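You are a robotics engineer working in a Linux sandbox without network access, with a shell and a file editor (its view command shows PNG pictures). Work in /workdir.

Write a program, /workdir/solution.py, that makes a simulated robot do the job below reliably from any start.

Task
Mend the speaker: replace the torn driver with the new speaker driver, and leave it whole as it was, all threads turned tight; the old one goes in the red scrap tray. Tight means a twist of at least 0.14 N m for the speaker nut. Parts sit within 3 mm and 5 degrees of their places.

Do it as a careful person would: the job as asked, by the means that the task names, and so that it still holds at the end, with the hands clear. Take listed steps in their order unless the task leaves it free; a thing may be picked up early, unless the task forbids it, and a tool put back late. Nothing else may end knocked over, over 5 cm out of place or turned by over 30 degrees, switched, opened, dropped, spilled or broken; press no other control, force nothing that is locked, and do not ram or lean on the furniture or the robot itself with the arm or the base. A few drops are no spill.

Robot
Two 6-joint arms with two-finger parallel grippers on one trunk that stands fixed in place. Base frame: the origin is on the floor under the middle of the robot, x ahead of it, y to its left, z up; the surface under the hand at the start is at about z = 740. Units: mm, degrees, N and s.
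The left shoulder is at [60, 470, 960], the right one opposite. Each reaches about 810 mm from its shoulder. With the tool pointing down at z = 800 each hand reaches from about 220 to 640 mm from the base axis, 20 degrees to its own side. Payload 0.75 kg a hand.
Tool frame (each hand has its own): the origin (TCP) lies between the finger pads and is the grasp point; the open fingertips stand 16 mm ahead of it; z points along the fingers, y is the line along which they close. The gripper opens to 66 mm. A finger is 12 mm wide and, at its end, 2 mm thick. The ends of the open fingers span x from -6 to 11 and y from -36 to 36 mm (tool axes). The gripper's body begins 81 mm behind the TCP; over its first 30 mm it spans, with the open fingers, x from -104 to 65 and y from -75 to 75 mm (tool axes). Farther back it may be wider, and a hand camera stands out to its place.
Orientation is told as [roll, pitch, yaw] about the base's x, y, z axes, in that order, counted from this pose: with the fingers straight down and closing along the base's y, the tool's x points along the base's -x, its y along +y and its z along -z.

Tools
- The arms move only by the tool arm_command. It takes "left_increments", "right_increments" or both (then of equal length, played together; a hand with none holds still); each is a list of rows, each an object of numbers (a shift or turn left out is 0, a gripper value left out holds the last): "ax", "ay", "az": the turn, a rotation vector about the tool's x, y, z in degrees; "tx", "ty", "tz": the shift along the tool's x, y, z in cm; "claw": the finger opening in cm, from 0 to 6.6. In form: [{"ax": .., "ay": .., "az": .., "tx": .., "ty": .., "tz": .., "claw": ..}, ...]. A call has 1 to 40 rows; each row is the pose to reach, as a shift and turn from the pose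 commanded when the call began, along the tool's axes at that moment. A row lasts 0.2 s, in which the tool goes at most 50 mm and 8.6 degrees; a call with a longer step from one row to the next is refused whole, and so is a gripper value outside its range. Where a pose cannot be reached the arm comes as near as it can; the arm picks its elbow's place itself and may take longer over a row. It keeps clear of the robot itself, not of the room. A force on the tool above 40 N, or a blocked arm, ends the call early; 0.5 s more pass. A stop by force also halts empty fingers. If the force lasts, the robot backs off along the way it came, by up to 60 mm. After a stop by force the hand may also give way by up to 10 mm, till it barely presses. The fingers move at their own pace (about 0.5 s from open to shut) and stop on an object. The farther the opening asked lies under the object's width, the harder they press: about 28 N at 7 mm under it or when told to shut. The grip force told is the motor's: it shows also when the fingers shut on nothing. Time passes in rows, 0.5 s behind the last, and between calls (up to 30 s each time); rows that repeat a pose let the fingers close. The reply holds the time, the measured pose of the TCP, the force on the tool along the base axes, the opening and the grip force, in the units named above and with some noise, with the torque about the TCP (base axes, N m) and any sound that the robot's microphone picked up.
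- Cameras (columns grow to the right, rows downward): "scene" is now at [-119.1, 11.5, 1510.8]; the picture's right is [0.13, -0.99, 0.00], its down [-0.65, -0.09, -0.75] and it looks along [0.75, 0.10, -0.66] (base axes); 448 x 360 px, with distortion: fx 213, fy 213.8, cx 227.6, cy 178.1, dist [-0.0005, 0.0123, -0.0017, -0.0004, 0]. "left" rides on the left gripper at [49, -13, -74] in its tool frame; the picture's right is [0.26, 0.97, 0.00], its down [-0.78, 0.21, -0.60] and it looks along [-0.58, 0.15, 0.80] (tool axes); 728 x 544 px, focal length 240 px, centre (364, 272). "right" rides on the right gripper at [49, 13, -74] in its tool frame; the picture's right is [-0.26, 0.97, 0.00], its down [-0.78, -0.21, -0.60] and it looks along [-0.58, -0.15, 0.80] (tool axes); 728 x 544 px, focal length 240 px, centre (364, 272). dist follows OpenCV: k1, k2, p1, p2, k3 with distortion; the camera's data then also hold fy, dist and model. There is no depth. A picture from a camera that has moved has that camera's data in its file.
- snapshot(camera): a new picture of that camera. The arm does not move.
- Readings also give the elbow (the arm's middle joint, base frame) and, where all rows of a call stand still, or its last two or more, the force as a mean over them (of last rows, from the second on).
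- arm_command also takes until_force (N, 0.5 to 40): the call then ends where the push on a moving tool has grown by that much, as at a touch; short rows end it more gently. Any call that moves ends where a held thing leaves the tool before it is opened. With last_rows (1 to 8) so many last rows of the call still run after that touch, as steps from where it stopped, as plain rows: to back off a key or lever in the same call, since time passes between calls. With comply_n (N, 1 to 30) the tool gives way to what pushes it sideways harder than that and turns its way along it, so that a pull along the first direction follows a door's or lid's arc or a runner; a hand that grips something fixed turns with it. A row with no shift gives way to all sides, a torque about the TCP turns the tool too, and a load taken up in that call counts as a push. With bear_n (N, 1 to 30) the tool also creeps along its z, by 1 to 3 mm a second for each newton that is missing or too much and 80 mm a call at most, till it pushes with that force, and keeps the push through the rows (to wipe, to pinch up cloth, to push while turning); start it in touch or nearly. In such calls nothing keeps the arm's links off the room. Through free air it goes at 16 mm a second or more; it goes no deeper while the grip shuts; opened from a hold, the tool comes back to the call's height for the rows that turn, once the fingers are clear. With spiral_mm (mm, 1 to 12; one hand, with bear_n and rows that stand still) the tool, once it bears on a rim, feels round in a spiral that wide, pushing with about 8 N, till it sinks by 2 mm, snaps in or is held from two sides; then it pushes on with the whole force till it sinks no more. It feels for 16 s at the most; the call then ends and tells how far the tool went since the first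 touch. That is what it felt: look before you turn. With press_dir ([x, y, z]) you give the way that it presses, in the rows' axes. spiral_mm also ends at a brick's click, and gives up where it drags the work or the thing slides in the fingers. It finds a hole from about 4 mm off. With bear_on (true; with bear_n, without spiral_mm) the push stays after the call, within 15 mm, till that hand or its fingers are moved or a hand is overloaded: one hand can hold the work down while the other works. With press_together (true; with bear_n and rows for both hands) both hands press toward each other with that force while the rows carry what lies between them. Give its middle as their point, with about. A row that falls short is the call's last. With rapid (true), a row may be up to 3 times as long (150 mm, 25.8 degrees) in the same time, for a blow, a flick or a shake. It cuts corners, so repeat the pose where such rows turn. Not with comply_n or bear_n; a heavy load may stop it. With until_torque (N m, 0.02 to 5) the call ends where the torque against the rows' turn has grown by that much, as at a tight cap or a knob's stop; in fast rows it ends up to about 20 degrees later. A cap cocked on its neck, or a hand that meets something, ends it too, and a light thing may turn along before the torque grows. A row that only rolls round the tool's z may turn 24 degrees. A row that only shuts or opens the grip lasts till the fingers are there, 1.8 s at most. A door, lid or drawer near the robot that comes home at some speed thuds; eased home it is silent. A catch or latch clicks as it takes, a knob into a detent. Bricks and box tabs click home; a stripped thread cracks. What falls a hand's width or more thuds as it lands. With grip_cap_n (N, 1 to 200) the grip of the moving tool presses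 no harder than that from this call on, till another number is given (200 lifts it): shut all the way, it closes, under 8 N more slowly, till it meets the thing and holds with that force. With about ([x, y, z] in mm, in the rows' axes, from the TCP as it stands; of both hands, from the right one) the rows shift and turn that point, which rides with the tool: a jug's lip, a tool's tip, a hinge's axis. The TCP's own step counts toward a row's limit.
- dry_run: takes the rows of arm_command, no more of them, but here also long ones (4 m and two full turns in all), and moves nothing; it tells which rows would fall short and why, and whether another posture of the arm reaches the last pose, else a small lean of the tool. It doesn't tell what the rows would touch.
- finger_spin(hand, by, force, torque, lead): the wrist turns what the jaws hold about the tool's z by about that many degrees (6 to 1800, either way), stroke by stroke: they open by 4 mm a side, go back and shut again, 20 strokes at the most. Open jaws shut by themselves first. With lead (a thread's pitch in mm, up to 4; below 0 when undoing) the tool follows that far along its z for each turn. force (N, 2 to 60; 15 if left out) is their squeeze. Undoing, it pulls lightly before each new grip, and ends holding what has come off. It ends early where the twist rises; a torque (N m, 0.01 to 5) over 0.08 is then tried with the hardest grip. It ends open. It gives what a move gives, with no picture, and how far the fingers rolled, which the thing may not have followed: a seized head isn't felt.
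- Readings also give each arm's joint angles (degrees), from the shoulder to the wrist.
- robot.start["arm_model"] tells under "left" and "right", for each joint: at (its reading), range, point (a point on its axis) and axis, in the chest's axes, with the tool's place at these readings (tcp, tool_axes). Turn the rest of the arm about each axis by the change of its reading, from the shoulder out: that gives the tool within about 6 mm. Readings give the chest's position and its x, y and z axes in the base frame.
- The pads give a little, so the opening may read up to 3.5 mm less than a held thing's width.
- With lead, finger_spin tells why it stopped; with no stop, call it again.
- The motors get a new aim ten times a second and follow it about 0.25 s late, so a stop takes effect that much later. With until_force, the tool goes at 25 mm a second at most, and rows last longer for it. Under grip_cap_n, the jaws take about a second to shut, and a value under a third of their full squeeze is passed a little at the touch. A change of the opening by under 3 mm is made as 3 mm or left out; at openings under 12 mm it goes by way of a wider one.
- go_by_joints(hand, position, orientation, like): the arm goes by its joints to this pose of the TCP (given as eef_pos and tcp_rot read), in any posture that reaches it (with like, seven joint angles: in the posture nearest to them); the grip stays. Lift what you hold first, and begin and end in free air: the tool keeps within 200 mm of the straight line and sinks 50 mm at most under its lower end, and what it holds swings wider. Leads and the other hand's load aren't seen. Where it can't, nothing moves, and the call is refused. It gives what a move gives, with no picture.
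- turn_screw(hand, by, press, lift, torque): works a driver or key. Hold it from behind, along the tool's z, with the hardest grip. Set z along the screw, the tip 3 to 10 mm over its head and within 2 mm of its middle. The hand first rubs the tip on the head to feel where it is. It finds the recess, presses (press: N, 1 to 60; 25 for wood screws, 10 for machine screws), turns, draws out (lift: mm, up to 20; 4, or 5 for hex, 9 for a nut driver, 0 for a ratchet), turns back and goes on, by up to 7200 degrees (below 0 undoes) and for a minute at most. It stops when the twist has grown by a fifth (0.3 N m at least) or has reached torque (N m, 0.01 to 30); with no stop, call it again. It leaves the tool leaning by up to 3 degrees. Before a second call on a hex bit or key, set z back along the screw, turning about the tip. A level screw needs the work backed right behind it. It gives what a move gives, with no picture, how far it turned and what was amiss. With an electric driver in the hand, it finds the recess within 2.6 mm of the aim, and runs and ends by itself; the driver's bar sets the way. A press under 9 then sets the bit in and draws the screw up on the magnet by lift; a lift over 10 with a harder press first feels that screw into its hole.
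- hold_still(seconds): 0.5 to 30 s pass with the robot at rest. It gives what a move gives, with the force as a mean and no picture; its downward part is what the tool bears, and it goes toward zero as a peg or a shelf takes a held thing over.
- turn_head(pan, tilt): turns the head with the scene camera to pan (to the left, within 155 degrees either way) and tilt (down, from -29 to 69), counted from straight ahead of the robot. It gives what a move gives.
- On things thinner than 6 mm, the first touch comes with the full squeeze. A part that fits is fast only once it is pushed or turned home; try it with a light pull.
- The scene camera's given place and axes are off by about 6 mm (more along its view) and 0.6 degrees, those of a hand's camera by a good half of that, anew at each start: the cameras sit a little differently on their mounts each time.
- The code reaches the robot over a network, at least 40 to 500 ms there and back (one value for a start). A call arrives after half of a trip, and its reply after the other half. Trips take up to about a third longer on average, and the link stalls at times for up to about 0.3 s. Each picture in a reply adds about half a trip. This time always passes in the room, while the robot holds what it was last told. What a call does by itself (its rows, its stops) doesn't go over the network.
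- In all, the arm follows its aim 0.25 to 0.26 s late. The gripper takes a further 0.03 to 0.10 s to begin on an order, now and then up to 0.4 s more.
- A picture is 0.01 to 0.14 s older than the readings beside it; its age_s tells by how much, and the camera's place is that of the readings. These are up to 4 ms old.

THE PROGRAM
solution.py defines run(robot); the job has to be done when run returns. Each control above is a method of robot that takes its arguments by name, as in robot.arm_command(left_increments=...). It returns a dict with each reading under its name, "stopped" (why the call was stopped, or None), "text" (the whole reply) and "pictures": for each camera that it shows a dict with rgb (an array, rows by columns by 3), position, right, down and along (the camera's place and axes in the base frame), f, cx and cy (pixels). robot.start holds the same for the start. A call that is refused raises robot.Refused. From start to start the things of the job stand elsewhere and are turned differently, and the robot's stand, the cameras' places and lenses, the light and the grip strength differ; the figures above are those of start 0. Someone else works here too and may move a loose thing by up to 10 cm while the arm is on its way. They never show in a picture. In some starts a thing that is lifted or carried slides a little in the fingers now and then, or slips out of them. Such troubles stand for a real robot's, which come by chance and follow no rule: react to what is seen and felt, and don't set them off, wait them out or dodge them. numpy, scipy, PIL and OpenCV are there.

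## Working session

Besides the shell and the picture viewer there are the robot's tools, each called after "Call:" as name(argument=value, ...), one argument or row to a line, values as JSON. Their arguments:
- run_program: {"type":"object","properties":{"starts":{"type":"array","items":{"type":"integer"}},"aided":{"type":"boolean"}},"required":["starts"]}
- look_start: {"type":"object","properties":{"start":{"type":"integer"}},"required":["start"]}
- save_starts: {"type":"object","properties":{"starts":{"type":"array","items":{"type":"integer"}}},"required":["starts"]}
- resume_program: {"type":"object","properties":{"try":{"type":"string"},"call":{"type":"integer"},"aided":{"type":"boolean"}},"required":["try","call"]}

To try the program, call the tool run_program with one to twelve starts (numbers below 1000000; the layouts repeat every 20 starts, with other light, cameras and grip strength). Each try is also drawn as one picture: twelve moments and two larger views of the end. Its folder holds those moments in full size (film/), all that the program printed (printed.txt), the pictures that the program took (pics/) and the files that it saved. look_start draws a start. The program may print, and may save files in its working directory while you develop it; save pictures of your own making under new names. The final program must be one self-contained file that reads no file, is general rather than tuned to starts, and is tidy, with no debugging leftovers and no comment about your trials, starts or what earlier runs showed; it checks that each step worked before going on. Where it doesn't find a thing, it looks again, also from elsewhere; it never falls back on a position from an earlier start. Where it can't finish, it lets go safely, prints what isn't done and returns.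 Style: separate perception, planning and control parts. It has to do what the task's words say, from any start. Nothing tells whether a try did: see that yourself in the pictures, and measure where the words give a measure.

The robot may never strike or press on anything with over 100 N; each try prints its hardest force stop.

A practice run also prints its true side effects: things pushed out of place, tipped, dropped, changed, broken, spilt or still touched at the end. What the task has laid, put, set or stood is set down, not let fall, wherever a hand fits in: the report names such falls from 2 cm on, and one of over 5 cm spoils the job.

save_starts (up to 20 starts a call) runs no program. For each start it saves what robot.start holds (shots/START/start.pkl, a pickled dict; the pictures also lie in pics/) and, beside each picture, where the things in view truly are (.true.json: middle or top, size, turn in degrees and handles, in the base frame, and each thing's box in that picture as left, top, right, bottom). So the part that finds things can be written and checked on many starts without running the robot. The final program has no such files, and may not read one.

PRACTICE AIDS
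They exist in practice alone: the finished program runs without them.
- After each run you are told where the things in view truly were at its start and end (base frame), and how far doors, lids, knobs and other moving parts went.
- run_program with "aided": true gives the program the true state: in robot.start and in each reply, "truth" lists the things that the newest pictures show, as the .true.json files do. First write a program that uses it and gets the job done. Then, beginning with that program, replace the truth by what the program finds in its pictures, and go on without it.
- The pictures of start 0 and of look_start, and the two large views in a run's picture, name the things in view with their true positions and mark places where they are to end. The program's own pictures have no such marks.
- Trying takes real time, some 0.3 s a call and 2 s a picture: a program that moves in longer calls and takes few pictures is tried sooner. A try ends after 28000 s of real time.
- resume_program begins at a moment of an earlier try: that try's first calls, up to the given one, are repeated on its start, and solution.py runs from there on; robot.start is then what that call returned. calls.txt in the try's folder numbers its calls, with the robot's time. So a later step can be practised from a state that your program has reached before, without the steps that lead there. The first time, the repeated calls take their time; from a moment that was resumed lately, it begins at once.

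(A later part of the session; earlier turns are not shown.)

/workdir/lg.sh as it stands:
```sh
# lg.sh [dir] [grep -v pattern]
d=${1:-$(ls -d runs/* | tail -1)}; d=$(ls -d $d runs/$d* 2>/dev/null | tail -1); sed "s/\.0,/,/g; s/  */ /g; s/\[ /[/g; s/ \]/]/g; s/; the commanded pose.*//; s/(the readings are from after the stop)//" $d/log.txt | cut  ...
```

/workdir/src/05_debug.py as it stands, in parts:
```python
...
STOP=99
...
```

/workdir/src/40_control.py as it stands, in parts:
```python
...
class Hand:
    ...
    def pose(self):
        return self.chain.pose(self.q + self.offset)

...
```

View /workdir/runs/027_start12/film.png

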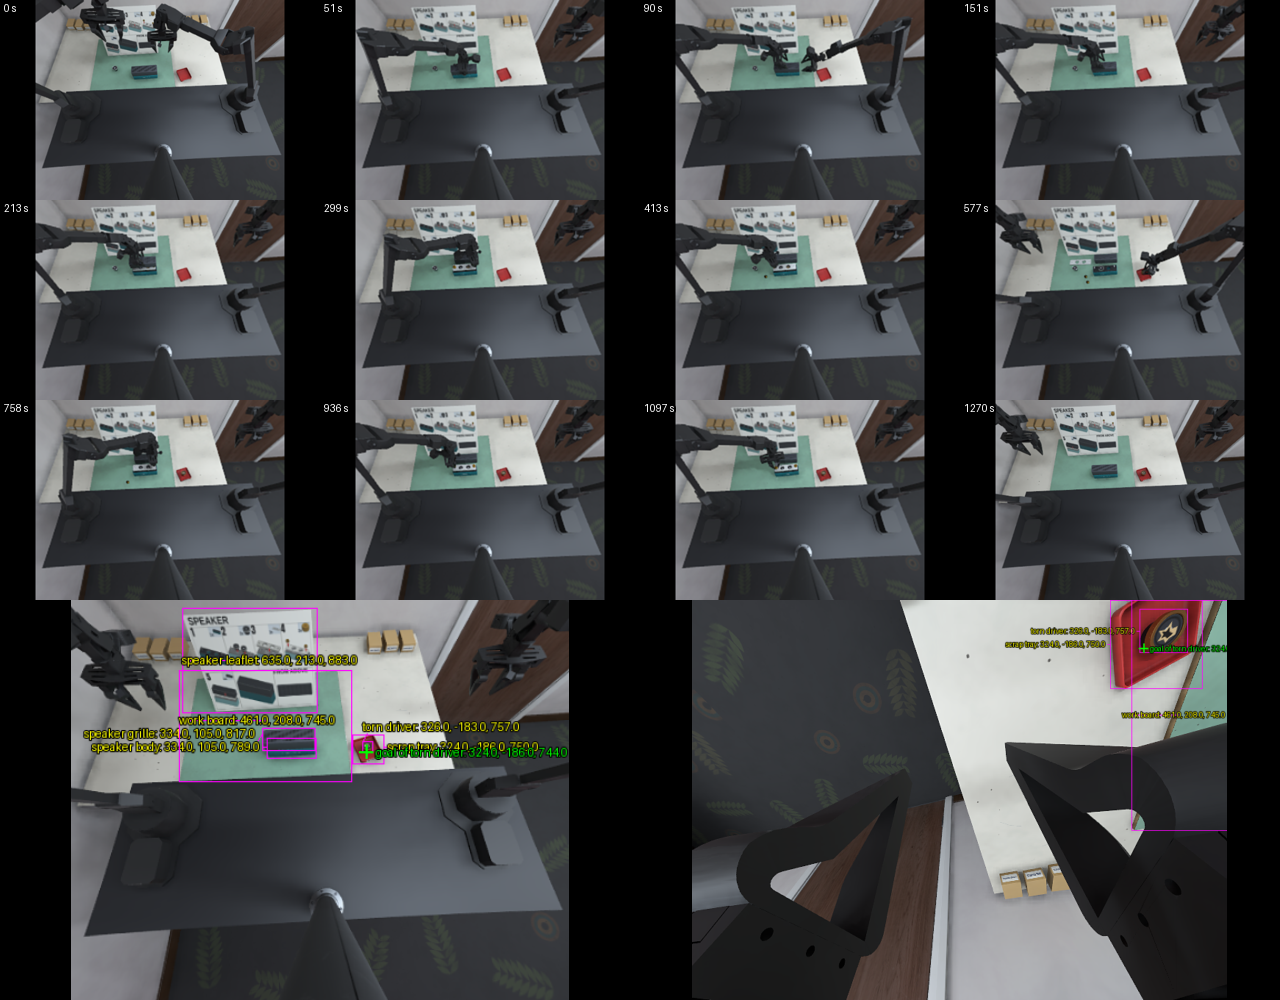

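```bash
cd /workdir; cat > lg2.sh <<'E'
# lg2.sh run from to : terse call lines
sh lg.sh $1 > /dev/null; d=$(ls -d runs/$1* | tail -1)
sed -n "/ #$2 /,/ #$3 /p" $d/log.txt | sed "s/\.0\([ ,>]\)/\1/g; s/  */ /g; s/\[ /[/g; s/ \]/]/g; s/; the commanded pose.*//; s/(the readings are from after the stop)//; s/ t=[0-9.]*//; s/{'until_torque': \([0-9.]*\)}/UT\1/; s/stopped in row \([0-9]*\) ([a-z]* hand):/STOP\1/; s/<body/<b/; s/<clamp/<c/; s/<nut [0-9]* [0-9]* 756[^>]*>//g" | grep -v '^ at \|^ settle' | cut -c1-${4:-220}
E
sh lg2.sh 027 408 431 | sed 's/<nut 35[0-9] [0-9][0-9] [^>]*>//'; echo; sh lg2.sh 027 442 470 | sed 's/<nut 35[0-9] [0-9][0-9] \([0-9]*\)[^>]*>/n1 \1/'
```

```text
 l #408 n=2 p=[351.8 179.8 841.] q6=-160 lag=[0.3 0.1 0. -0.2 0. 0.3] F=[-1.7 1.4 0.6] T=[0.03 0.01 -0.02] w=33.4 <b 354 111 789 y-89 t0> <c 354 110 815 y-89 t0> <nut 353 181 830 y143 t0>
 l #409 n=14 p=[351.7 178.5 841.] q6=159 lag=[0.1 -0. 0.2 -0. 0. 1.] F=[0.2 -0.8 0.5] T=[0.03 0.02 -0.08] w=33.4 <b 354 111 789 y-89 t0> <c 354 110 815 y-89 t0> <nut 353 181 830 y143 t0>
 l #410 n=2 p=[351.6 178.8 840.9] q6=160 lag=[0.1 -0. 0.1 0.1 0. 0.3] F=[-1.5 1.4 0.9] T=[-0.1 -0.08 -0.02] w=20.7 <b 353 111 790 y-88 t0> <c 352 110 816 y-88 t0> <nut 351 181 830 y143 t0>
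 l #411 n=14 p=[351.5 180.3 840.8] q6=-160 lag=[0.3 0.1 0. 0. -0.1 -0.5] F=[-1. 1.3 -0.5] T=[0.04 -0.16 0.11] w=20.7 UT0.07 <b 352 110 789 y-88 t0> <c 351 110 816 y-88 t0> <nut 349 180 830 y-176 t0>
 proud 3.64
 l #412 n=2 p=[351.3 180.3 841.] q6=-160 lag=[0.3 0.1 0.1 -0. -0.4 0.] F=[-1.8 1.9 0.7] T=[0.05 0.05 0.03] w=32.7 <b 352 110 789 y-88 t0> <c 351 110 815 y-88 t0> <nut 349 180 829 y-176 t0>
 l #413 n=14 p=[351.7 179.1 841.] q6=159 lag=[0.2 0.1 0.2 -0.1 -0.2 0.7] F=[-1.4 2.2 -0.8] T=[-0.03 -0.01 -0.06] w=32.7 <b 352 110 789 y-88 t0> <c 351 110 815 y-88 t0> <nut 349 180 829 y-176 t0>
 l #414 n=2 p=[351.1 177.7 841.] q6=160 lag=[0. 0. 0.3 -0.1 -0.1 0.4] F=[-2.5 1.5 0.7] T=[-0.05 0. -0.04] w=20.1 <b 352 110 789 y-88 t0> <c 352 110 815 y-88 t0> <nut 350 180 829 y-178 t0>
 l #415 n=14 p=[351.4 179.7 840.] q6=-160 lag=[0.2 0.1 -0.1 -0. 0.2 -0.4] F=[-1.1 0. -0.5] T=[0.09 -0.04 0.06] w=19.9 UT0.07 <b 350 111 790 y-87 t0> <c 350 110 816 y-87 t0> <nut 347 181 829 y-135 t0>
 proud 2.93
 l #416 n=2 p=[351.6 179.5 840.] q6=-160 lag=[0.2 0.2 -0.1 0. 0.1 -0.2] F=[1.2 -1.4 0.9] T=[0.09 0.05 0.05] w=33.1 <b 350 111 789 y-87 t0> <c 350 110 815 y-87 t0> <nut 347 181 829 y-135 t0>
 l #417 n=14 p=[351.3 180.1 840.1] q6=160 lag=[0.2 0.2 -0. 0.1 -0.1 0.3] F=[-0.5 2.9 -0.3] T=[-0.06 -0.02 -0.03] w=33.1 <b 350 111 789 y-87 t0> <c 350 110 815 y-87 t0> <nut 347 181 829 y-135 t0>
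 l #418 n=2 p=[350.3 178.5 840.] q6=160 lag=[0. 0.1 0. -0.1 -0. 0.2] F=[-0.2 1.2 0.3] T=[0.01 -0.01 -0.01] w=20.5 <b 352 111 790 y-88 t0> <c 352 111 816 y-87 t0> <nut 349 181 829 y-136 t0>
 l #419 n=14 p=[351. 180.5 839.4] q6=-159 lag=[0.3 0.1 -0.1 -0. -0.2 -1.1] F=[-1.4 0.6 0.6] T=[-0.02 0.06 0.11] w=20.5 UT0.07 <b 351 111 789 y-88 t0> <c 351 111 816 y-87 t0> <nut 348 181 828 y-93 t0>
 proud 2.22
 l #420 n=2 p=[351. 180.4 839.4] q6=-160 lag=[0.2 0.1 0.1 0.1 -0.4 -0.4] F=[-0.1 0.1 0.3] T=[0.07 0.01 0.03] w=32.7 <b 351 111 789 y-88 t0> <c 351 111 815 y-87 t0> <nut 348 181 828 y-93 t0>
 l #421 n=14 p=[351.9 179.6 839.6] q6=159 lag=[0.2 0.1 0.1 0.1 -0.1 0.8] F=[0. 1.6 -0.5] T=[0.04 0. -0.11] w=32.7 <b 351 111 789 y-88 t0> <c 351 111 815 y-87 t0> <nut 348 181 828 y-93 t0>
 l #422 n=2 p=[350.1 178. 839.9] q6=160 lag=[-0.1 0.2 0.1 -0. -0.2 0.2] F=[-1.1 0.4 0.4] T=[0.05 -0.1 -0.03] w=20.1 <b 351 111 789 y-88 t0> <c 352 111 816 y-87 t0> <nut 349 181 828 y-94 t0>
 l #423 n=14 p=[351.9 177.9 839.8] q6=-160 lag=[0. 0. 0. 0. 0. 0.] F=[-0.4 -0.3 -1.8] T=[-0.06 -0.08 0.1] w=17.3 UT0.07 STOP14 the held thing left the tool <b 349 110 789 y-86 t0> <c 348 111 816 y-86 t0> <nut 344 180 827
 proud 1.51
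 l #424 n=2 p=[352.3 177.5 839.9] q6=-159 lag=[-0. 0. -0. 0.1 0.2 -0.1] F=[2.4 -1.8 -0.6] T=[0.06 -0.01 0.01] w=33.2 <b 349 110 789 y-86 t0> <c 348 111 815 y-86 t0> <nut 344 180 827 y-45 t0>
 l #425 n=12 p=[350. 170.2 845.9] q6=99 lag=[-0.7 0.7 0.3 -0.6 0.3 1.] F=[-1.1 -1.6 1.6] T=[0.01 -0.01 -0.1] w=33.4 <b 368 96 795 y-86 t22> <c 379 96 819 y-86 t22> <nut 378 167 831 y47 t22>
 l #426 n=2 p=[350.2 171.5 847.3] q6=100 lag=[-0.7 0.8 0.4 -0.2 -0.3 0.2] F=[-2.4 -0.5 5.5] T=[-0.03 -0.04 -0.11] w=0 <b 366 96 795 y-86 t19> <c 375 96 819 y-86 t19> <nut 373 167 831 y30 t19>
 l #427 n=2 p=[350.7 171.4 847.2] q6=100 lag=[0. 0. 0. 0. 0. 0.] F=[1.3 -0.9 0.] T=[0.04 0.01 0.01] w=17.3 STOP2 the force on the tool passed its limit at 40 N  <b 366 96 795 y-86 t20> <c 376 97 819 y-86 t20> <nut 374 16
 l #428 n=4 p=[348.7 173.4 869.] q6=100 lag=[-0.1 -0.9 -0.5 0.2 -0.1 0.1] F=[-0.5 0.2 -3.] T=[-0.06 -0.03 -0.01] w=12 <b 352 95 789 y-86 t0> <c 351 95 815 y-86 t0> <nut 347 165 828 y39 t0>
TROUBLE the fingers did not get the nut
 l #429 n=7 p=[350.2 148.4 905.1] q6=137 lag=[0.2 0.5 -0.5 0. -0.3 0.4] F=[-3.7 5. -0.6] T=[-0.05 0. -0.07] w=65.9 <b 352 95 789 y-86 t0> <c 351 95 815 y-86 t0> <nut 347 165 828 y39 t0>
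SEE 74 l speaker n=108 share=0.94 step [-3.1 -11.5 0.8 -0.3 0.1 3.4] surprise 124
 l #431 n=3 p=[345.1 163.9 858.3] q6=139 lag=[-0.3 0.5 0.6 0.2 -0.5 0.6] F=[0.6 -0.7 1.3] T=[0.03 0. -0.08] w=38 <b 352 95 789 y-86 t0> <c 351 95 815 y-86 t0> <nut 347 165 828 y39 t0>

 l #442 n=2 p=[345.7 164.6 839.2] q6=159 lag=[0.2 0.2 -0.2 -0.1 0.3 0.6] F=[1.2 0.5 -0.1] T=[0.01 0.2 -0.04] w=20.5 <b 352 95 789 y-86 t0> <c 351 95 816 y-86 t0> <nut 347 165 828 y38 t0>
 l #443 n=14 p=[344.9 165.5 838.7] q6=-159 lag=[0.2 0.1 -0.2 -0. 0. -0.7] F=[-2.5 1.3 -0.3] T=[-0.08 -0.07 0.04] w=20.5 UT0.07 <b 351 95 790 y-86 t1> <c 350 95 816 y-86 t1> <nut 345 165 827 y80 t1>
 proud 0.81
 l #444 n=2 p=[344.5 165.3 839.1] q6=-160 lag=[0.1 0.1 0. -0.1 -0.4 -0.3] F=[-3. 3.2 0.6] T=[-0.02 0.01 0.05] w=32.7 <b 351 95 789 y-85 t0> <c 350 95 815 y-85 t0> <nut 345 165 827 y80 t0>
 l #445 n=14 p=[345.6 164.5 839.3] q6=159 lag=[0.1 0.2 0. 0.1 -0.1 0.7] F=[-0.6 1.3 0.] T=[0. 0.01 -0.04] w=32.7 <b 351 95 789 y-85 t0> <c 350 95 815 y-85 t0> <nut 345 165 827 y80 t0>
 l #446 n=2 p=[345.7 164.1 839.3] q6=160 lag=[0.1 0.1 0. -0. 0. 0.3] F=[-1.1 1.6 0.6] T=[0.04 -0.14 0.04] w=20.7 <b 351 95 789 y-85 t0> <c 351 96 815 y-85 t0> <nut 346 165 827 y79 t0>
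 l #447 n=14 p=[348.4 165.2 839.2] q6=-160 lag=[0.5 0.1 0.1 -0. 0.3 -0.3] F=[1.5 -0.9 0.] T=[0.13 -0.1 0.07] w=20.7 UT0.07 <b 352 95 790 y-87 t2> <c 351 95 816 y-87 t2> <nut 347 165 827 y119 t2>
 proud 0.1
 l #448 n=2 p=[346.9 165.9 839.2] q6=-160 lag=[0.4 0.2 0.1 0. -0.3 -0.3] F=[-0.6 0.7 0.7] T=[0.02 0.04 0.03] w=32.9 <b 353 95 789 y-87 t0> <c 354 95 815 y-87 t0> <nut 350 165 826 y119 t0>
 l #449 n=14 p=[346.3 164.7 839.2] q6=159 lag=[0.2 0.2 0.1 0.1 -0.1 0.7] F=[-0.7 0.7 0.2] T=[0.01 0.03 -0.05] w=32.9 <b 353 95 789 y-87 t0> <c 354 95 815 y-87 t0> <nut 350 165 826 y119 t0>
 l #450 n=2 p=[346.8 165.5 838.9] q6=160 lag=[0.3 0.2 0. 0.1 -0.1 0.2] F=[0.3 0.8 2.6] T=[0.07 0.15 -0.03] w=21.1 <b 352 95 789 y-86 t0> <c 351 95 815 y-86 t0> <nut 348 165 826 y120 t0>
 l #451 n=14 p=[346.2 166. 838.6] q6=56 lag=[0. 0. 0. 0. 0. 0.] F=[2.3 -1.4 3.5] T=[0.07 0.13 -0.1] w=20.5 UT0.07 STOP6 the torque grew by the amount asked <b 352 95 789 y-86 t0> <c 352 95 816 y-86 t0> <nut 348 165 826 y
 proud -0.14
 l #452 n=2 p=[346.6 165.6 838.5] q6=56 lag=[-0. -0. 0. 0. 0.2 -0.3] F=[1.7 0.2 -0.4] T=[0.03 0.03 -0.11] w=32.7 <b 352 95 789 y-86 t0> <c 352 95 816 y-86 t0> <nut 348 165 826 y26 t0>
 l #453 n=2 p=[346.1 167. 838.7] q6=100 lag=[0. 0. -0.1 0.2 -0.1 -0.1] F=[-0.4 0.4 0.2] T=[-0.08 -0.02 -0.01] w=32.7 <b 352 95 789 y-86 t0> <c 352 95 816 y-86 t0> <nut 348 165 826 y26 t0>
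 l #454 n=2 p=[346.3 166.9 838.8] q6=101 lag=[-0. 0.1 -0.1 0.3 0. -0.5] F=[1.2 0.3 0.9] T=[0.1 0.17 -0.01] w=20.7 <b 352 95 790 y-86 t0> <c 351 95 816 y-86 t0> <nut 347 165 826 y27 t0>
 l #455 n=4 p=[346.3 166.9 838.8] q6=98 lag=[0. 0.1 -0.1 0.2 0. -1.2] F=[0.3 -0.2 0.4] T=[0.14 0.12 0.07] w=20.7 <b 352 95 790 y-86 t0> <c 351 95 816 y-86 t0> <nut 347 165 826 y24 t0>
 l #456 n=4 p=[346.4 166.9 838.7] q6=95 lag=[-0. 0.1 -0.1 0.3 0.1 -1.] F=[1.6 -0.9 0.6] T=[0.14 0.11 0.12] w=20.7 <b 352 95 790 y-86 t0> <c 351 95 816 y-86 t0> <nut 347 165 826 y21 t0>
 l #457 n=4 p=[346.4 166.9 838.7] q6=92 lag=[0. 0.1 -0.1 0.2 0.1 -1.1] F=[0.4 -1.3 0.2] T=[0.14 0.12 0.1] w=20.7 <b 352 95 790 y-86 t0> <c 351 95 816 y-86 t0> <nut 347 165 826 y18 t0>
 l #458 n=4 p=[346.6 166.8 838.7] q6=89 lag=[0. 0.1 -0.1 0.3 0.1 -1.] F=[2.5 -1.6 1.2] T=[0.18 0.13 0.11] w=20.7 <b 352 95 789 y-86 t0> <c 352 95 816 y-86 t0> <nut 348 165 826 y16 t0>
 l #459 n=4 p=[346.8 166.6 838.7] q6=86 lag=[0. 0.1 -0.2 0.2 0.2 -1.4] F=[1.7 -2.6 1.1] T=[0.14 0.08 0.11] w=20.7 <b 353 95 789 y-86 t0> <c 352 95 816 y-86 t0> <nut 348 165 826 y14 t0>
 l #460 n=4 p=[346.6 166.5 838.7] q6=83 lag=[0. 0.1 -0.1 0.1 0.2 -1.2] F=[0.8 -2.1 0.3] T=[0.06 0.08 0.15] w=20.7 <b 353 95 789 y-86 t0> <c 352 95 816 y-86 t0> <nut 348 165 826 y13 t0>
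 l #461 n=4 p=[346.6 166.7 838.7] q6=81 lag=[0. 0.1 -0.1 0.2 0.2 -1.5] F=[0. 0.2 0.3] T=[-0.1 -0.03 0.19] w=20.7 <b 352 95 789 y-86 t0> <c 352 95 816 y-86 t0> <nut 348 165 826 y13 t0>
 l #462 n=4 p=[346.3 166.6 838.7] q6=77 lag=[0. 0.1 -0.2 0.2 0.1 -1.2] F=[-0.3 0.3 0.5] T=[-0.03 -0.08 0.08] w=20.5 <b 352 95 789 y-86 t0> <c 352 95 816 y-86 t0> <nut 348 165 826 y13 t0>
 l #463 n=4 p=[346.1 166.3 838.6] q6=74 lag=[-0. 0.1 -0.1 0.1 0.1 -1.2] F=[-0.7 1.3 -0.4] T=[-0.06 -0.07 0.11] w=20.3 <b 352 95 789 y-86 t0> <c 352 95 816 y-86 t0> <nut 348 165 826 y13 t0>
 l #464 n=4 p=[345.8 166.2 838.6] q6=71 lag=[-0. 0.1 -0.1 -0. 0. -1.1] F=[-1.2 0.5 0.5] T=[-0.07 -0.09 0.17] w=20.1 <b 352 95 789 y-86 t0> <c 352 95 816 y-86 t0> <nut 348 165 826 y12 t0>
 l #465 n=4 p=[345.7 166.2 838.6] q6=68 lag=[0.1 0.1 -0.1 -0.2 0.1 -0.7] F=[-0.3 0.4 0.4] T=[0.07 -0.04 0.17] w=20.3 <b 352 95 789 y-86 t0> <c 352 95 816 y-86 t0> <nut 348 165 826 y9 t0>
 l #466 n=4 p=[345.7 166.4 838.6] q6=65 lag=[0.1 0.1 -0.1 -0.1 -0. -1.3] F=[-0.9 -0.3 -0.6] T=[-0.14 -0.07 0.17] w=20.3 <b 352 95 789 y-86 t0> <c 352 96 816 y-86 t0> <nut 348 165 826 y7 t0>
 l #467 n=4 p=[345.5 166.3 838.6] q6=62 lag=[0. 0.1 -0.1 -0.2 -0. -1.2] F=[-0.6 -0.8 -1.] T=[-0.11 0. 0.16] w=20.3 <b 352 95 789 y-86 t0> <c 351 96 816 y-86 t0> <nut 348 165 826 y5 t0>
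 l #468 n=4 p=[345.6 166.2 838.8] q6=59 lag=[0. 0.1 -0. -0.2 -0.1 -1.2] F=[0.1 0.3 -0.2] T=[-0.2 -0.01 0.19] w=20.3 <b 352 95 789 y-86 t0> <c 351 96 816 y-86 t0> <nut 348 165 826 y3 t0>
 l #469 n=4 p=[345.5 166.3 838.8] q6=56 lag=[0. 0.1 -0.1 -0.2 -0.1 -1.4] F=[-1.1 -0.7 -0.5] T=[-0.08 -0.02 0.32] w=20.3 <b 352 95 789 y-86 t0> <c 351 96 816 y-86 t0> <nut 348 165 826 y1 t0>
 l #470 n=2 p=[346.2 166.3 838.8] q6=56 lag=[-0. -0. 0. 0.2 0.1 -0.] F=[2.1 -0.8 -0.8] T=[0.08 -0.01 -0.09] w=38.4 <b 352 95 789 y-86 t0> <c 351 96 816 y-86 t0> <nut 348 165 826 y1 t0>
```

```bash
cd /workdir; sh lg2.sh 027 399 407 | sed 's/<nut 35[0-9] [0-9][0-9] [^>]*>//; s/<c[^>]*>//'; echo; sh lg2.sh 027 479 498 | sed 's/<nut 34[0-9] 16[0-9] \([0-9]*\)[^>]*>/n2 \1/;s/<c[^>]*>//'; echo;  sh lg2.sh 027 521 555 150 | sed 's/lag=[^]]*]//'
```

```text
 l #399 n=21 p=[351.8 177.5 846.] q6=133 lag=[0. 0.3 0.1 0.1 0.1 -0.] F=[-1.5 -0.6 0.8] T=[-0.04 -0.06 0.] w=20.3 <b 355 107 789 y-89 t0>  <nut 352 175 835 y78 t1>
STAGE 4 (0, 0) [-0.2 0.5 3.3 0.1 0. -0.] true [-2. 1.8 9.] yaw 78 tilt 1 body [355, 107, 789.0] -89 0
 l #400 n=17 p=[350.4 180.2 844.2] q6=133 lag=[-0.1 -0. 0.3 0.1 -0.3 0.1] F=[-3. 1.6 0.2] T=[0.02 0.03 0.07] w=20.3 <b 353 107 789 y-88 t0>  <nut 351 178 833 y77 t0>
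STAGE 4 (2.5, 0) [-1.6 3.3 1.5 0.5 0.4 -0.2] true [1. -0.5 7.] yaw 77 tilt 0 body [353, 107, 789.0] -88 0
 l #401 n=21 p=[351.4 174.6 845.6] q6=133 lag=[-0. 0.1 0.3 -0.1 -0.2 0.] F=[0.7 -1.5 -1.4] T=[-0.04 -0.07 0.] w=20.3 <b 353 107 789 y-88 t0>  <nut 352 172 835 y77 t0>
STAGE 4 (-2.5, 0) [-0.6 -2.3 2.9 0.2 0.3 -0.] true [-5. -1.3 9.] yaw 77 tilt 0 body [353, 107, 789.0] -88 0
 l #402 n=18 p=[350.2 178.2 844.5] q6=133 lag=[0.1 -0.1 0.4 0.1 -0.2 0.1] F=[3. -2.6 1.5] T=[0.04 0.09 -0.01] w=20.3 <b 353 107 789 y-88 t0>  <nut 351 176 834 y77 t1>
STAGE 4 (0, 2.5) [-1.8 1.3 1.9 0.4 0.2 -0.] true [-1. -0.4 8.] yaw 77 tilt 1 body [353, 107, 789.0] -88 0
 l #403 n=20 p=[351.6 179.1 841.8] q6=133 lag=[-0. -0.2 0. -0.1 -0.3 -0.] F=[-1.2 1.6 -0.9] T=[0.02 -0.04 -0.01] w=20.3 <b 354 107 790 y-88 t1>  <nut 352 177 831 y77 t0>
STAGE 4 (0, -2.5) [-0.4 2.2 -0.9 0.7 0.8 0.1] true [0. -0.4 5.] yaw 77 tilt 0 body [354, 107, 790.0] -88 1
 l #404 n=11 p=[350.9 179.4 841.2] q6=133 lag=[0.1 0.3 0. 0.1 -0.3 -0.] F=[-2.6 3.5 3.9] T=[0.07 0.01 -0.04] w=20.3 <b 354 107 789 y-88 t0>  <nut 352 177 831 y77 t0>
 l #405 n=13 p=[350.1 178.9 840.8] q6=-159 lag=[0. 0.2 -0. -0.1 -0.3 -0.7] F=[0. 0.2 -1.6] T=[0.07 0.17 0.12] w=20.3 UT0.07 <b 354 107 789 y-88 t0>  <nut 352 177 830 y144 t0>
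 proud 4.35
 l #406 n=10 p=[347.9 180.3 844.8] q6=-159 lag=[-0.1 -0.4 -0.3 -0. 0.1 -0.] F=[-1.2 1.3 -5.] T=[0.05 -0.04 -0.05] w=20.3 <b 352 110 792 y-87 t2>  <nut 350 179 834 y144 t2>
 l #407 n=9 p=[351.5 182. 841.] q6=-160 lag=[0.3 0. -0. 0.3 -0.3 0.3] F=[-1.1 4.7 2.] T=[0.27 -0.08 -0.05] w=20.3 <b 354 111 789 y-89 t0>  <nut 353 181 830 y143 t0>

 l #479 n=18 p=[354.7 26.1 855.8] q6=148 lag=[0. -0.2 0.1 0.2 -0. -0.] F=[0.4 0.9 0.3] T=[0.05 -0.02 -0.05] w=38 <b 352 95 789 y-86 t0>  n2 826 <nut 357 26 826 y-107 t0>
 l #480 n=15 p=[352.1 26.6 836.9] q6=148 lag=[-0.1 0. -0.3 -0.1 -0.1 0.] F=[-2.8 3.6 -0.8] T=[-0.07 -0.01 0.] w=38 <b 352 95 789 y-86 t0>  n2 826 <nut 357 26 826 y-107 t0>
 l #481 n=2 p=[353.4 27. 837.8] q6=148 lag=[0.1 -0. -0.1 -0. -0.3 0.] F=[-1.8 2.7 0.4] T=[0. 0.03 -0.03] w=20.9 <b 351 95 790 y-87 t0>  n2 826 <nut 356 25 827 y-107 t0>
 l #482 n=2 p=[353.5 27. 837.9] q6=148 lag=[0.1 -0. -0.1 -0. -0.3 0.] F=[-1.2 1.8 -0.4] T=[-0.01 0. 0.01] w=32.9 <b 351 95 789 y-87 t0>  n2 826 <nut 356 25 826 y-107 t0>
 l #483 n=4 p=[354.4 25.5 837.7] q6=59 lag=[0. -0. -0.1 0. 0.2 -0.9] F=[1.2 -1.6 0.] T=[-0.02 0. 0.07] w=32.9 <b 351 95 789 y-87 t0>  n2 826 <nut 356 25 826 y-107 t0>
 l #484 n=2 p=[354.4 26.5 838.1] q6=59 lag=[0.1 0. -0.1 0.1 -0. -0.4] F=[1.2 0.2 0.7] T=[0.11 0.01 0.05] w=20.9 <b 351 95 789 y-86 t0>  n2 826 <nut 356 25 826 y-107 t0>
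 l #485 n=2 p=[354.4 26.5 838.1] q6=58 lag=[0.1 0.1 -0.1 0.1 -0.1 -0.2] F=[0.7 -0.2 0.2] T=[0.01 0. 0.08] w=32.9 <b 351 95 789 y-86 t0>  n2 826 <nut 356 25 826 y-107 t0>
 l #486 n=5 p=[354. 26.2 838.3] q6=159 lag=[0.1 0.1 -0.1 -0.1 -0.1 0.6] F=[-0.4 1.3 0.1] T=[-0.06 -0.09 -0.08] w=32.9 <b 351 95 789 y-86 t0>  n2 826 <nut 356 25 826 y-107 t0>
 l #487 n=2 p=[353.8 26.1 838.] q6=160 lag=[0.1 0.1 -0.1 -0.2 -0.1 0.2] F=[0.2 0.6 -0.4] T=[0.04 -0.06 0.07] w=21.1 <b 351 95 789 y-86 t0>  n2 826 <nut 356 25 826 y-107 t0>
 l #488 n=14 p=[352.7 26.1 837.7] q6=19 lag=[0. 0. 0. 0. 0. 0.] F=[3.4 -3.1 2.8] T=[0.07 0.1 -0.25] w=20.7 UT0.07 STOP7 the torque grew by the amount asked <b 351 95 789 y-87 t0>  <nut 347 164 826 y
 proud 0.19
 l #489 n=2 p=[353.1 26.3 838.] q6=20 lag=[-0. 0.1 -0.1 0.1 0.1 -0.5] F=[1.9 -2. -0.1] T=[0.07 0. -0.11] w=32.7 <b 351 95 789 y-87 t0>  n2 826 <nut 355 25 826 y129 t0>
 l #490 n=4 p=[352.9 26.3 838.] q6=101 lag=[0. 0. -0. 0.1 0. -0.6] F=[2.5 -3.1 0.3] T=[-0.05 0.05 -0.05] w=32.7 <b 351 95 789 y-87 t0>  n2 826 <nut 355 25 826 y129 t0>
 l #491 n=2 p=[352.7 26.7 838.] q6=101 lag=[-0. 0.1 -0. 0.2 -0.1 -0.7] F=[0.1 0.1 0.1] T=[-0.2 -0.12 0.02] w=20.7 <b 351 95 789 y-87 t0>  n2 826 <nut 355 25 826 y129 t0>
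 l #492 n=4 p=[352.7 26.7 838.] q6=99 lag=[-0. 0.1 -0.2 0.2 0.1 -1.7] F=[0.5 -0.4 -0.4] T=[-0.1 -0.12 0.19] w=20.7 <b 351 95 789 y-87 t0>  n2 826 <nut 355 25 826 y127 t0>
 l #493 n=4 p=[352.4 26.6 838.] q6=96 lag=[-0. 0.1 -0.1 0.1 -0. -1.7] F=[-1.1 2.7 -0.5] T=[-0.17 -0.17 0.27] w=20.7 <b 351 95 789 y-87 t0>  n2 826 <nut 354 25 826 y124 t0>
 l #494 n=4 p=[352.4 26.7 838.] q6=92 lag=[0. 0. -0. 0. -0.1 -1.4] F=[-1.5 2.7 0.2] T=[-0.11 -0.14 0.27] w=20.7 <b 351 95 789 y-87 t0>  n2 826 <nut 354 25 826 y121 t0>
 l #495 n=4 p=[352.4 26.6 838.] q6=89 lag=[0. 0. -0. -0. -0.1 -1.3] F=[-2.6 2.1 -0.2] T=[-0.02 -0.03 0.29] w=20.7 <b 351 95 789 y-87 t0>  n2 826 <nut 354 25 826 y118 t0>
 l #496 n=4 p=[352.4 26.6 838.] q6=87 lag=[0. 0. 0. -0.1 -0.2 -1.7] F=[1.1 -1. 0.4] T=[0.15 0.01 0.3] w=20.7 <b 351 95 789 y-87 t0>  n2 826 <nut 354 25 826 y116 t0>
 l #497 n=2 p=[352.8 27.3 837.7] q6=88 lag=[0. -0.1 0.1 0.1 -0.1 -0.8] F=[-0.4 1.2 -0.2] T=[-0.02 0.04 -0.04] w=37.6 <b 351 95 789 y-87 t0>  n2 826 <nut 354 25 826 y116 t0>
 l #498 n=4 p=[351.2 27.9 857.4] q6=88 lag=[0. -1.2 -0.3 -0.1 0.1 -0.6] F=[0. -1. -2.5] T=[-0.04 -0.05 -0.08] w=37.6 <b 351 95 789 y-87 t0>  n2 826 <nut 354 25 826 y116 t0>

 l #521 n=19 p=[349.6 94.3 825.4] q6=143  F=[-1.5 2.8 2.7] T=[-0.04 -0.16 -0.01] w=55.1 <b 351 95 789 y-87 t0> <grille 3
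 l #522 n=2 p=[349.7 94.3 825.4] q6=143  F=[-2.8 2.2 4.] T=[-0.05 -0.05 0.02] w=55.1 <b 351 95 789 y-87 t0> <grille 350 
PUSH 4 true [-0.9 1.1 1.] yaw -87 tilt 0 body [351, 95, 789.0] -87 0
 l #523 n=2 p=[349.7 94.3 825.3] q6=143  F=[-1.2 0.9 5.5] T=[-0.11 -0.08 0.] w=55.1 <b 351 95 789 y-87 t0> <grille 351 9
PUSH 7 true [-1. 0.1 1.] yaw -87 tilt 0 body [351, 95, 789.0] -87 0
 l #524 n=2 p=[349.9 94.3 825.1] q6=143  F=[0.2 0.2 12.4] T=[0.02 0.04 -0.03] w=55.1 <b 351 95 789 y-87 t0> <grille 351
PUSH 10 true [-1. 0.1 1.] yaw -87 tilt 0 body [351, 95, 789.0] -87 0
 l #525 n=2 p=[349.9 94.3 825.] q6=143  F=[2.1 -1.6 16.3] T=[0.02 0.23 -0.08] w=55.1 <b 351 95 789 y-87 t0> <grille 351 9
PUSH 13 true [-1. 0.1 1.] yaw -87 tilt 0 body [351, 95, 789.0] -87 0
 l #526 n=2 p=[349.9 94.4 824.9] q6=143  F=[1.1 -0.7 18.7] T=[-0.08 0.15 -0.04] w=55.1 <b 351 95 789 y-87 t0> <grille 3
PUSH 16 true [-1. 0.1 1.] yaw -87 tilt 0 body [351, 95, 789.0] -87 0
 l #527 n=2 p=[349.9 94.7 824.6] q6=143  F=[1.3 -1.8 21.] T=[0.05 0.05 -0.07] w=55.1 <b 351 95 789 y-87 t0> <grille 351 9
PUSH 19 true [-1. 0.1 1.] yaw -87 tilt 0 body [351, 95, 789.0] -87 0
 l #528 n=2 p=[350.1 94.9 824.1] q6=144  F=[0.6 0.6 25.5] T=[-0.11 0.22 -0.11] w=55.1 heard: snap <b 351 95 789 y-87 t0> <g
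PUSH 22 true [0. 0. -0.] yaw -87 tilt 0 body [351, 95, 789.0] -87 0
 l #529 n=2 p=[350.2 94.9 824.] q6=144  F=[-0.3 1.7 28.3] T=[-0.04 0.03 -0.07] w=55.1 <b 351 95 789 y-87 t0> <grille 351 95
PUSH 25 true [0. 0. -0.] yaw -87 tilt 0 body [351, 95, 789.0] -87 0
 l #530 n=2 p=[350.1 94.9 823.9] q6=144  F=[1. -2.1 31.2] T=[-0.16 -0.03 -0.04] w=55.1 <b 351 95 789 y-87 t0> <grille 351 9
PUSH 28 true [0. 0. -0.] yaw -87 tilt 0 body [351, 95, 789.0] -87 0
 l #531 n=2 p=[350.1 94.9 823.9] q6=144  F=[1.4 -2.4 34.2] T=[-0.03 -0.1 -0.07] w=55.1 <b 351 95 789 y-87 t0> <grille 351 
PUSH 31 true [0. 0. -0.] yaw -87 tilt 0 body [351, 95, 789.0] -87 0
 l #532 n=3 p=[349.8 94.8 824.4] q6=144  F=[-2.9 3.3 -1.] T=[-0.34 -0.13 -0.03] w=55.1 <b 351 95 789 y-87 t0> <grille 351
 l #533 n=2 p=[349.6 94.5 824.4] q6=143  F=[0.1 -0.8 -1.] T=[-0.04 -0.01 0.] w=65.9 <b 351 95 789 y-87 t0> <grille 351 95 
 l #534 n=6 p=[348.2 96.8 870.5] q6=144  F=[-1.2 0.2 -2.3] T=[-0.04 -0.04 0.03] w=65.9 <b 351 95 789 y-87 t0> <grille 
 l #535 n=1 p=[348.6 93.7 855.] q6=143  F=[0. -0.7 1.4] T=[0.08 0.01 -0.03] w=65.9 <b 351 95 789 y-87 t0> <grille 351 9
SEE 89 l speaker n=66 share=0.97 step [0.7 -0.4 0.8 -0.4 0. 0.] surprise 1
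SEE 90 l grille n=66 share=0.97 part [0. 0.1 0.2 0.2 0.3 0.]
==== STEP 14 putting the speaker back call 536 real 1627 cpu 32
 l #537 n=35 p=[347.7 125.4 914.8] q6=-39  F=[4.9 -4.7 -0.5] T=[0.04 -0.01 0.06] w=65.9 <b 351 95 789 y-87 t0>
SEE 91 l speaker n=92 share=0.95 step [1.6 3.8 1.3 0.7 -0.3 -0.1] surprise 8
 l #539 n=3 p=[349.9 96.7 863.6] q6=-37  F=[-2.1 5. -0.2] T=[0.04 0.07 -0.06] w=65.9 <b 351 95 789 y-87 t0>
SEE 92 l speaker n=66 share=0.88 step [0.2 0.8 -0.4 0.2 0.1 0.] surprise 2
 l #541 n=18 p=[350.2 95.8 864.5] q6=-37  F=[0.6 -0.7 -0.7] T=[0.04 0.03 -0.02] w=65.9 <b 351 95 789 y-87 t0>
 l #542 n=29 p=[349.6 97.1 797.9] q6=-37  F=[1.6 -1.9 -0.5] T=[-0.01 -0.04 0.01] w=65.9 <b 351 95 789 y-87 t0>
 l #543 n=2 p=[349. 97.2 797.9] q6=-37  F=[-0.6 -1.7 -0.5] T=[0.16 -0.15 0.02] w=55.7 <b 351 95 789 y-87 t0>
SEE 93 l speaker n=61 share=0.80 held [0.5 0.3 0.2 -0.2 0.2 0.]
 l #545 n=22 p=[350. 95.6 814.7] q6=-37  F=[1.5 -2. -7.1] T=[0.06 0.01 0.03] w=55.7 <b 352 93 806 y-87 t0>
 l #546 n=2 p=[333.4 107.3 813.3] q6=-39  F=[4.5 -5.4 -10.8] T=[0.06 0.02 0.04] w=55.7 <b 335 105 804 y-89 t1>
SEE 94 l speaker n=61 share=0.89 held [0.1 0.1 0. -0.1 -0. 0.]
 l #548 n=7 p=[332.5 107.7 798.9] q6=-39  F=[1. 0.3 -1.8] T=[0.33 0.2 -0.01] w=55.7 <b 334 105 790 y-89 t1>
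 l #549 n=3 p=[332.2 107.6 797.8] q6=-39  F=[-0.6 0.3 6.5] T=[-0.23 0.17 -0.08] w=55.7 <b 334 105 790 y-89 t0>
 l #550 n=2 p=[330.9 108.5 796.] q6=-39  F=[2.7 -4. -1.4] T=[0.08 0.03 0.03] w=65.7 <b 334 105 789 y-89 t0>
 l #551 n=9 p=[329.2 111. 863.] q6=-38  F=[-0.1 0.2 -3.2] T=[-0.03 0.01 -0.07] w=65.7 <b 334 105 789 y-89 t0>
 l #552 n=3 p=[327.4 113.1 911.8] q6=-38  F=[-0.8 -0.3 -3.5] T=[-0.02 0.03 0.04] w=65.7 <b 334 105 789 y-89 t0>
SEE 95 l speaker n=71 share=1.00 step [0.9 0.1 0.5 0.5 0. -0.2] surprise 2
==== STEP 15 drawing the hands back call 553 real 1675 cpu 35
 l #554 n=16 p=[336.7 468.9 997.3] q6=-3  F=[-0.3 0.4 -3.2] T=[-0.01 -0.05 -0.04] w=65.7 <b 334 105 789 y-89 t0>
```

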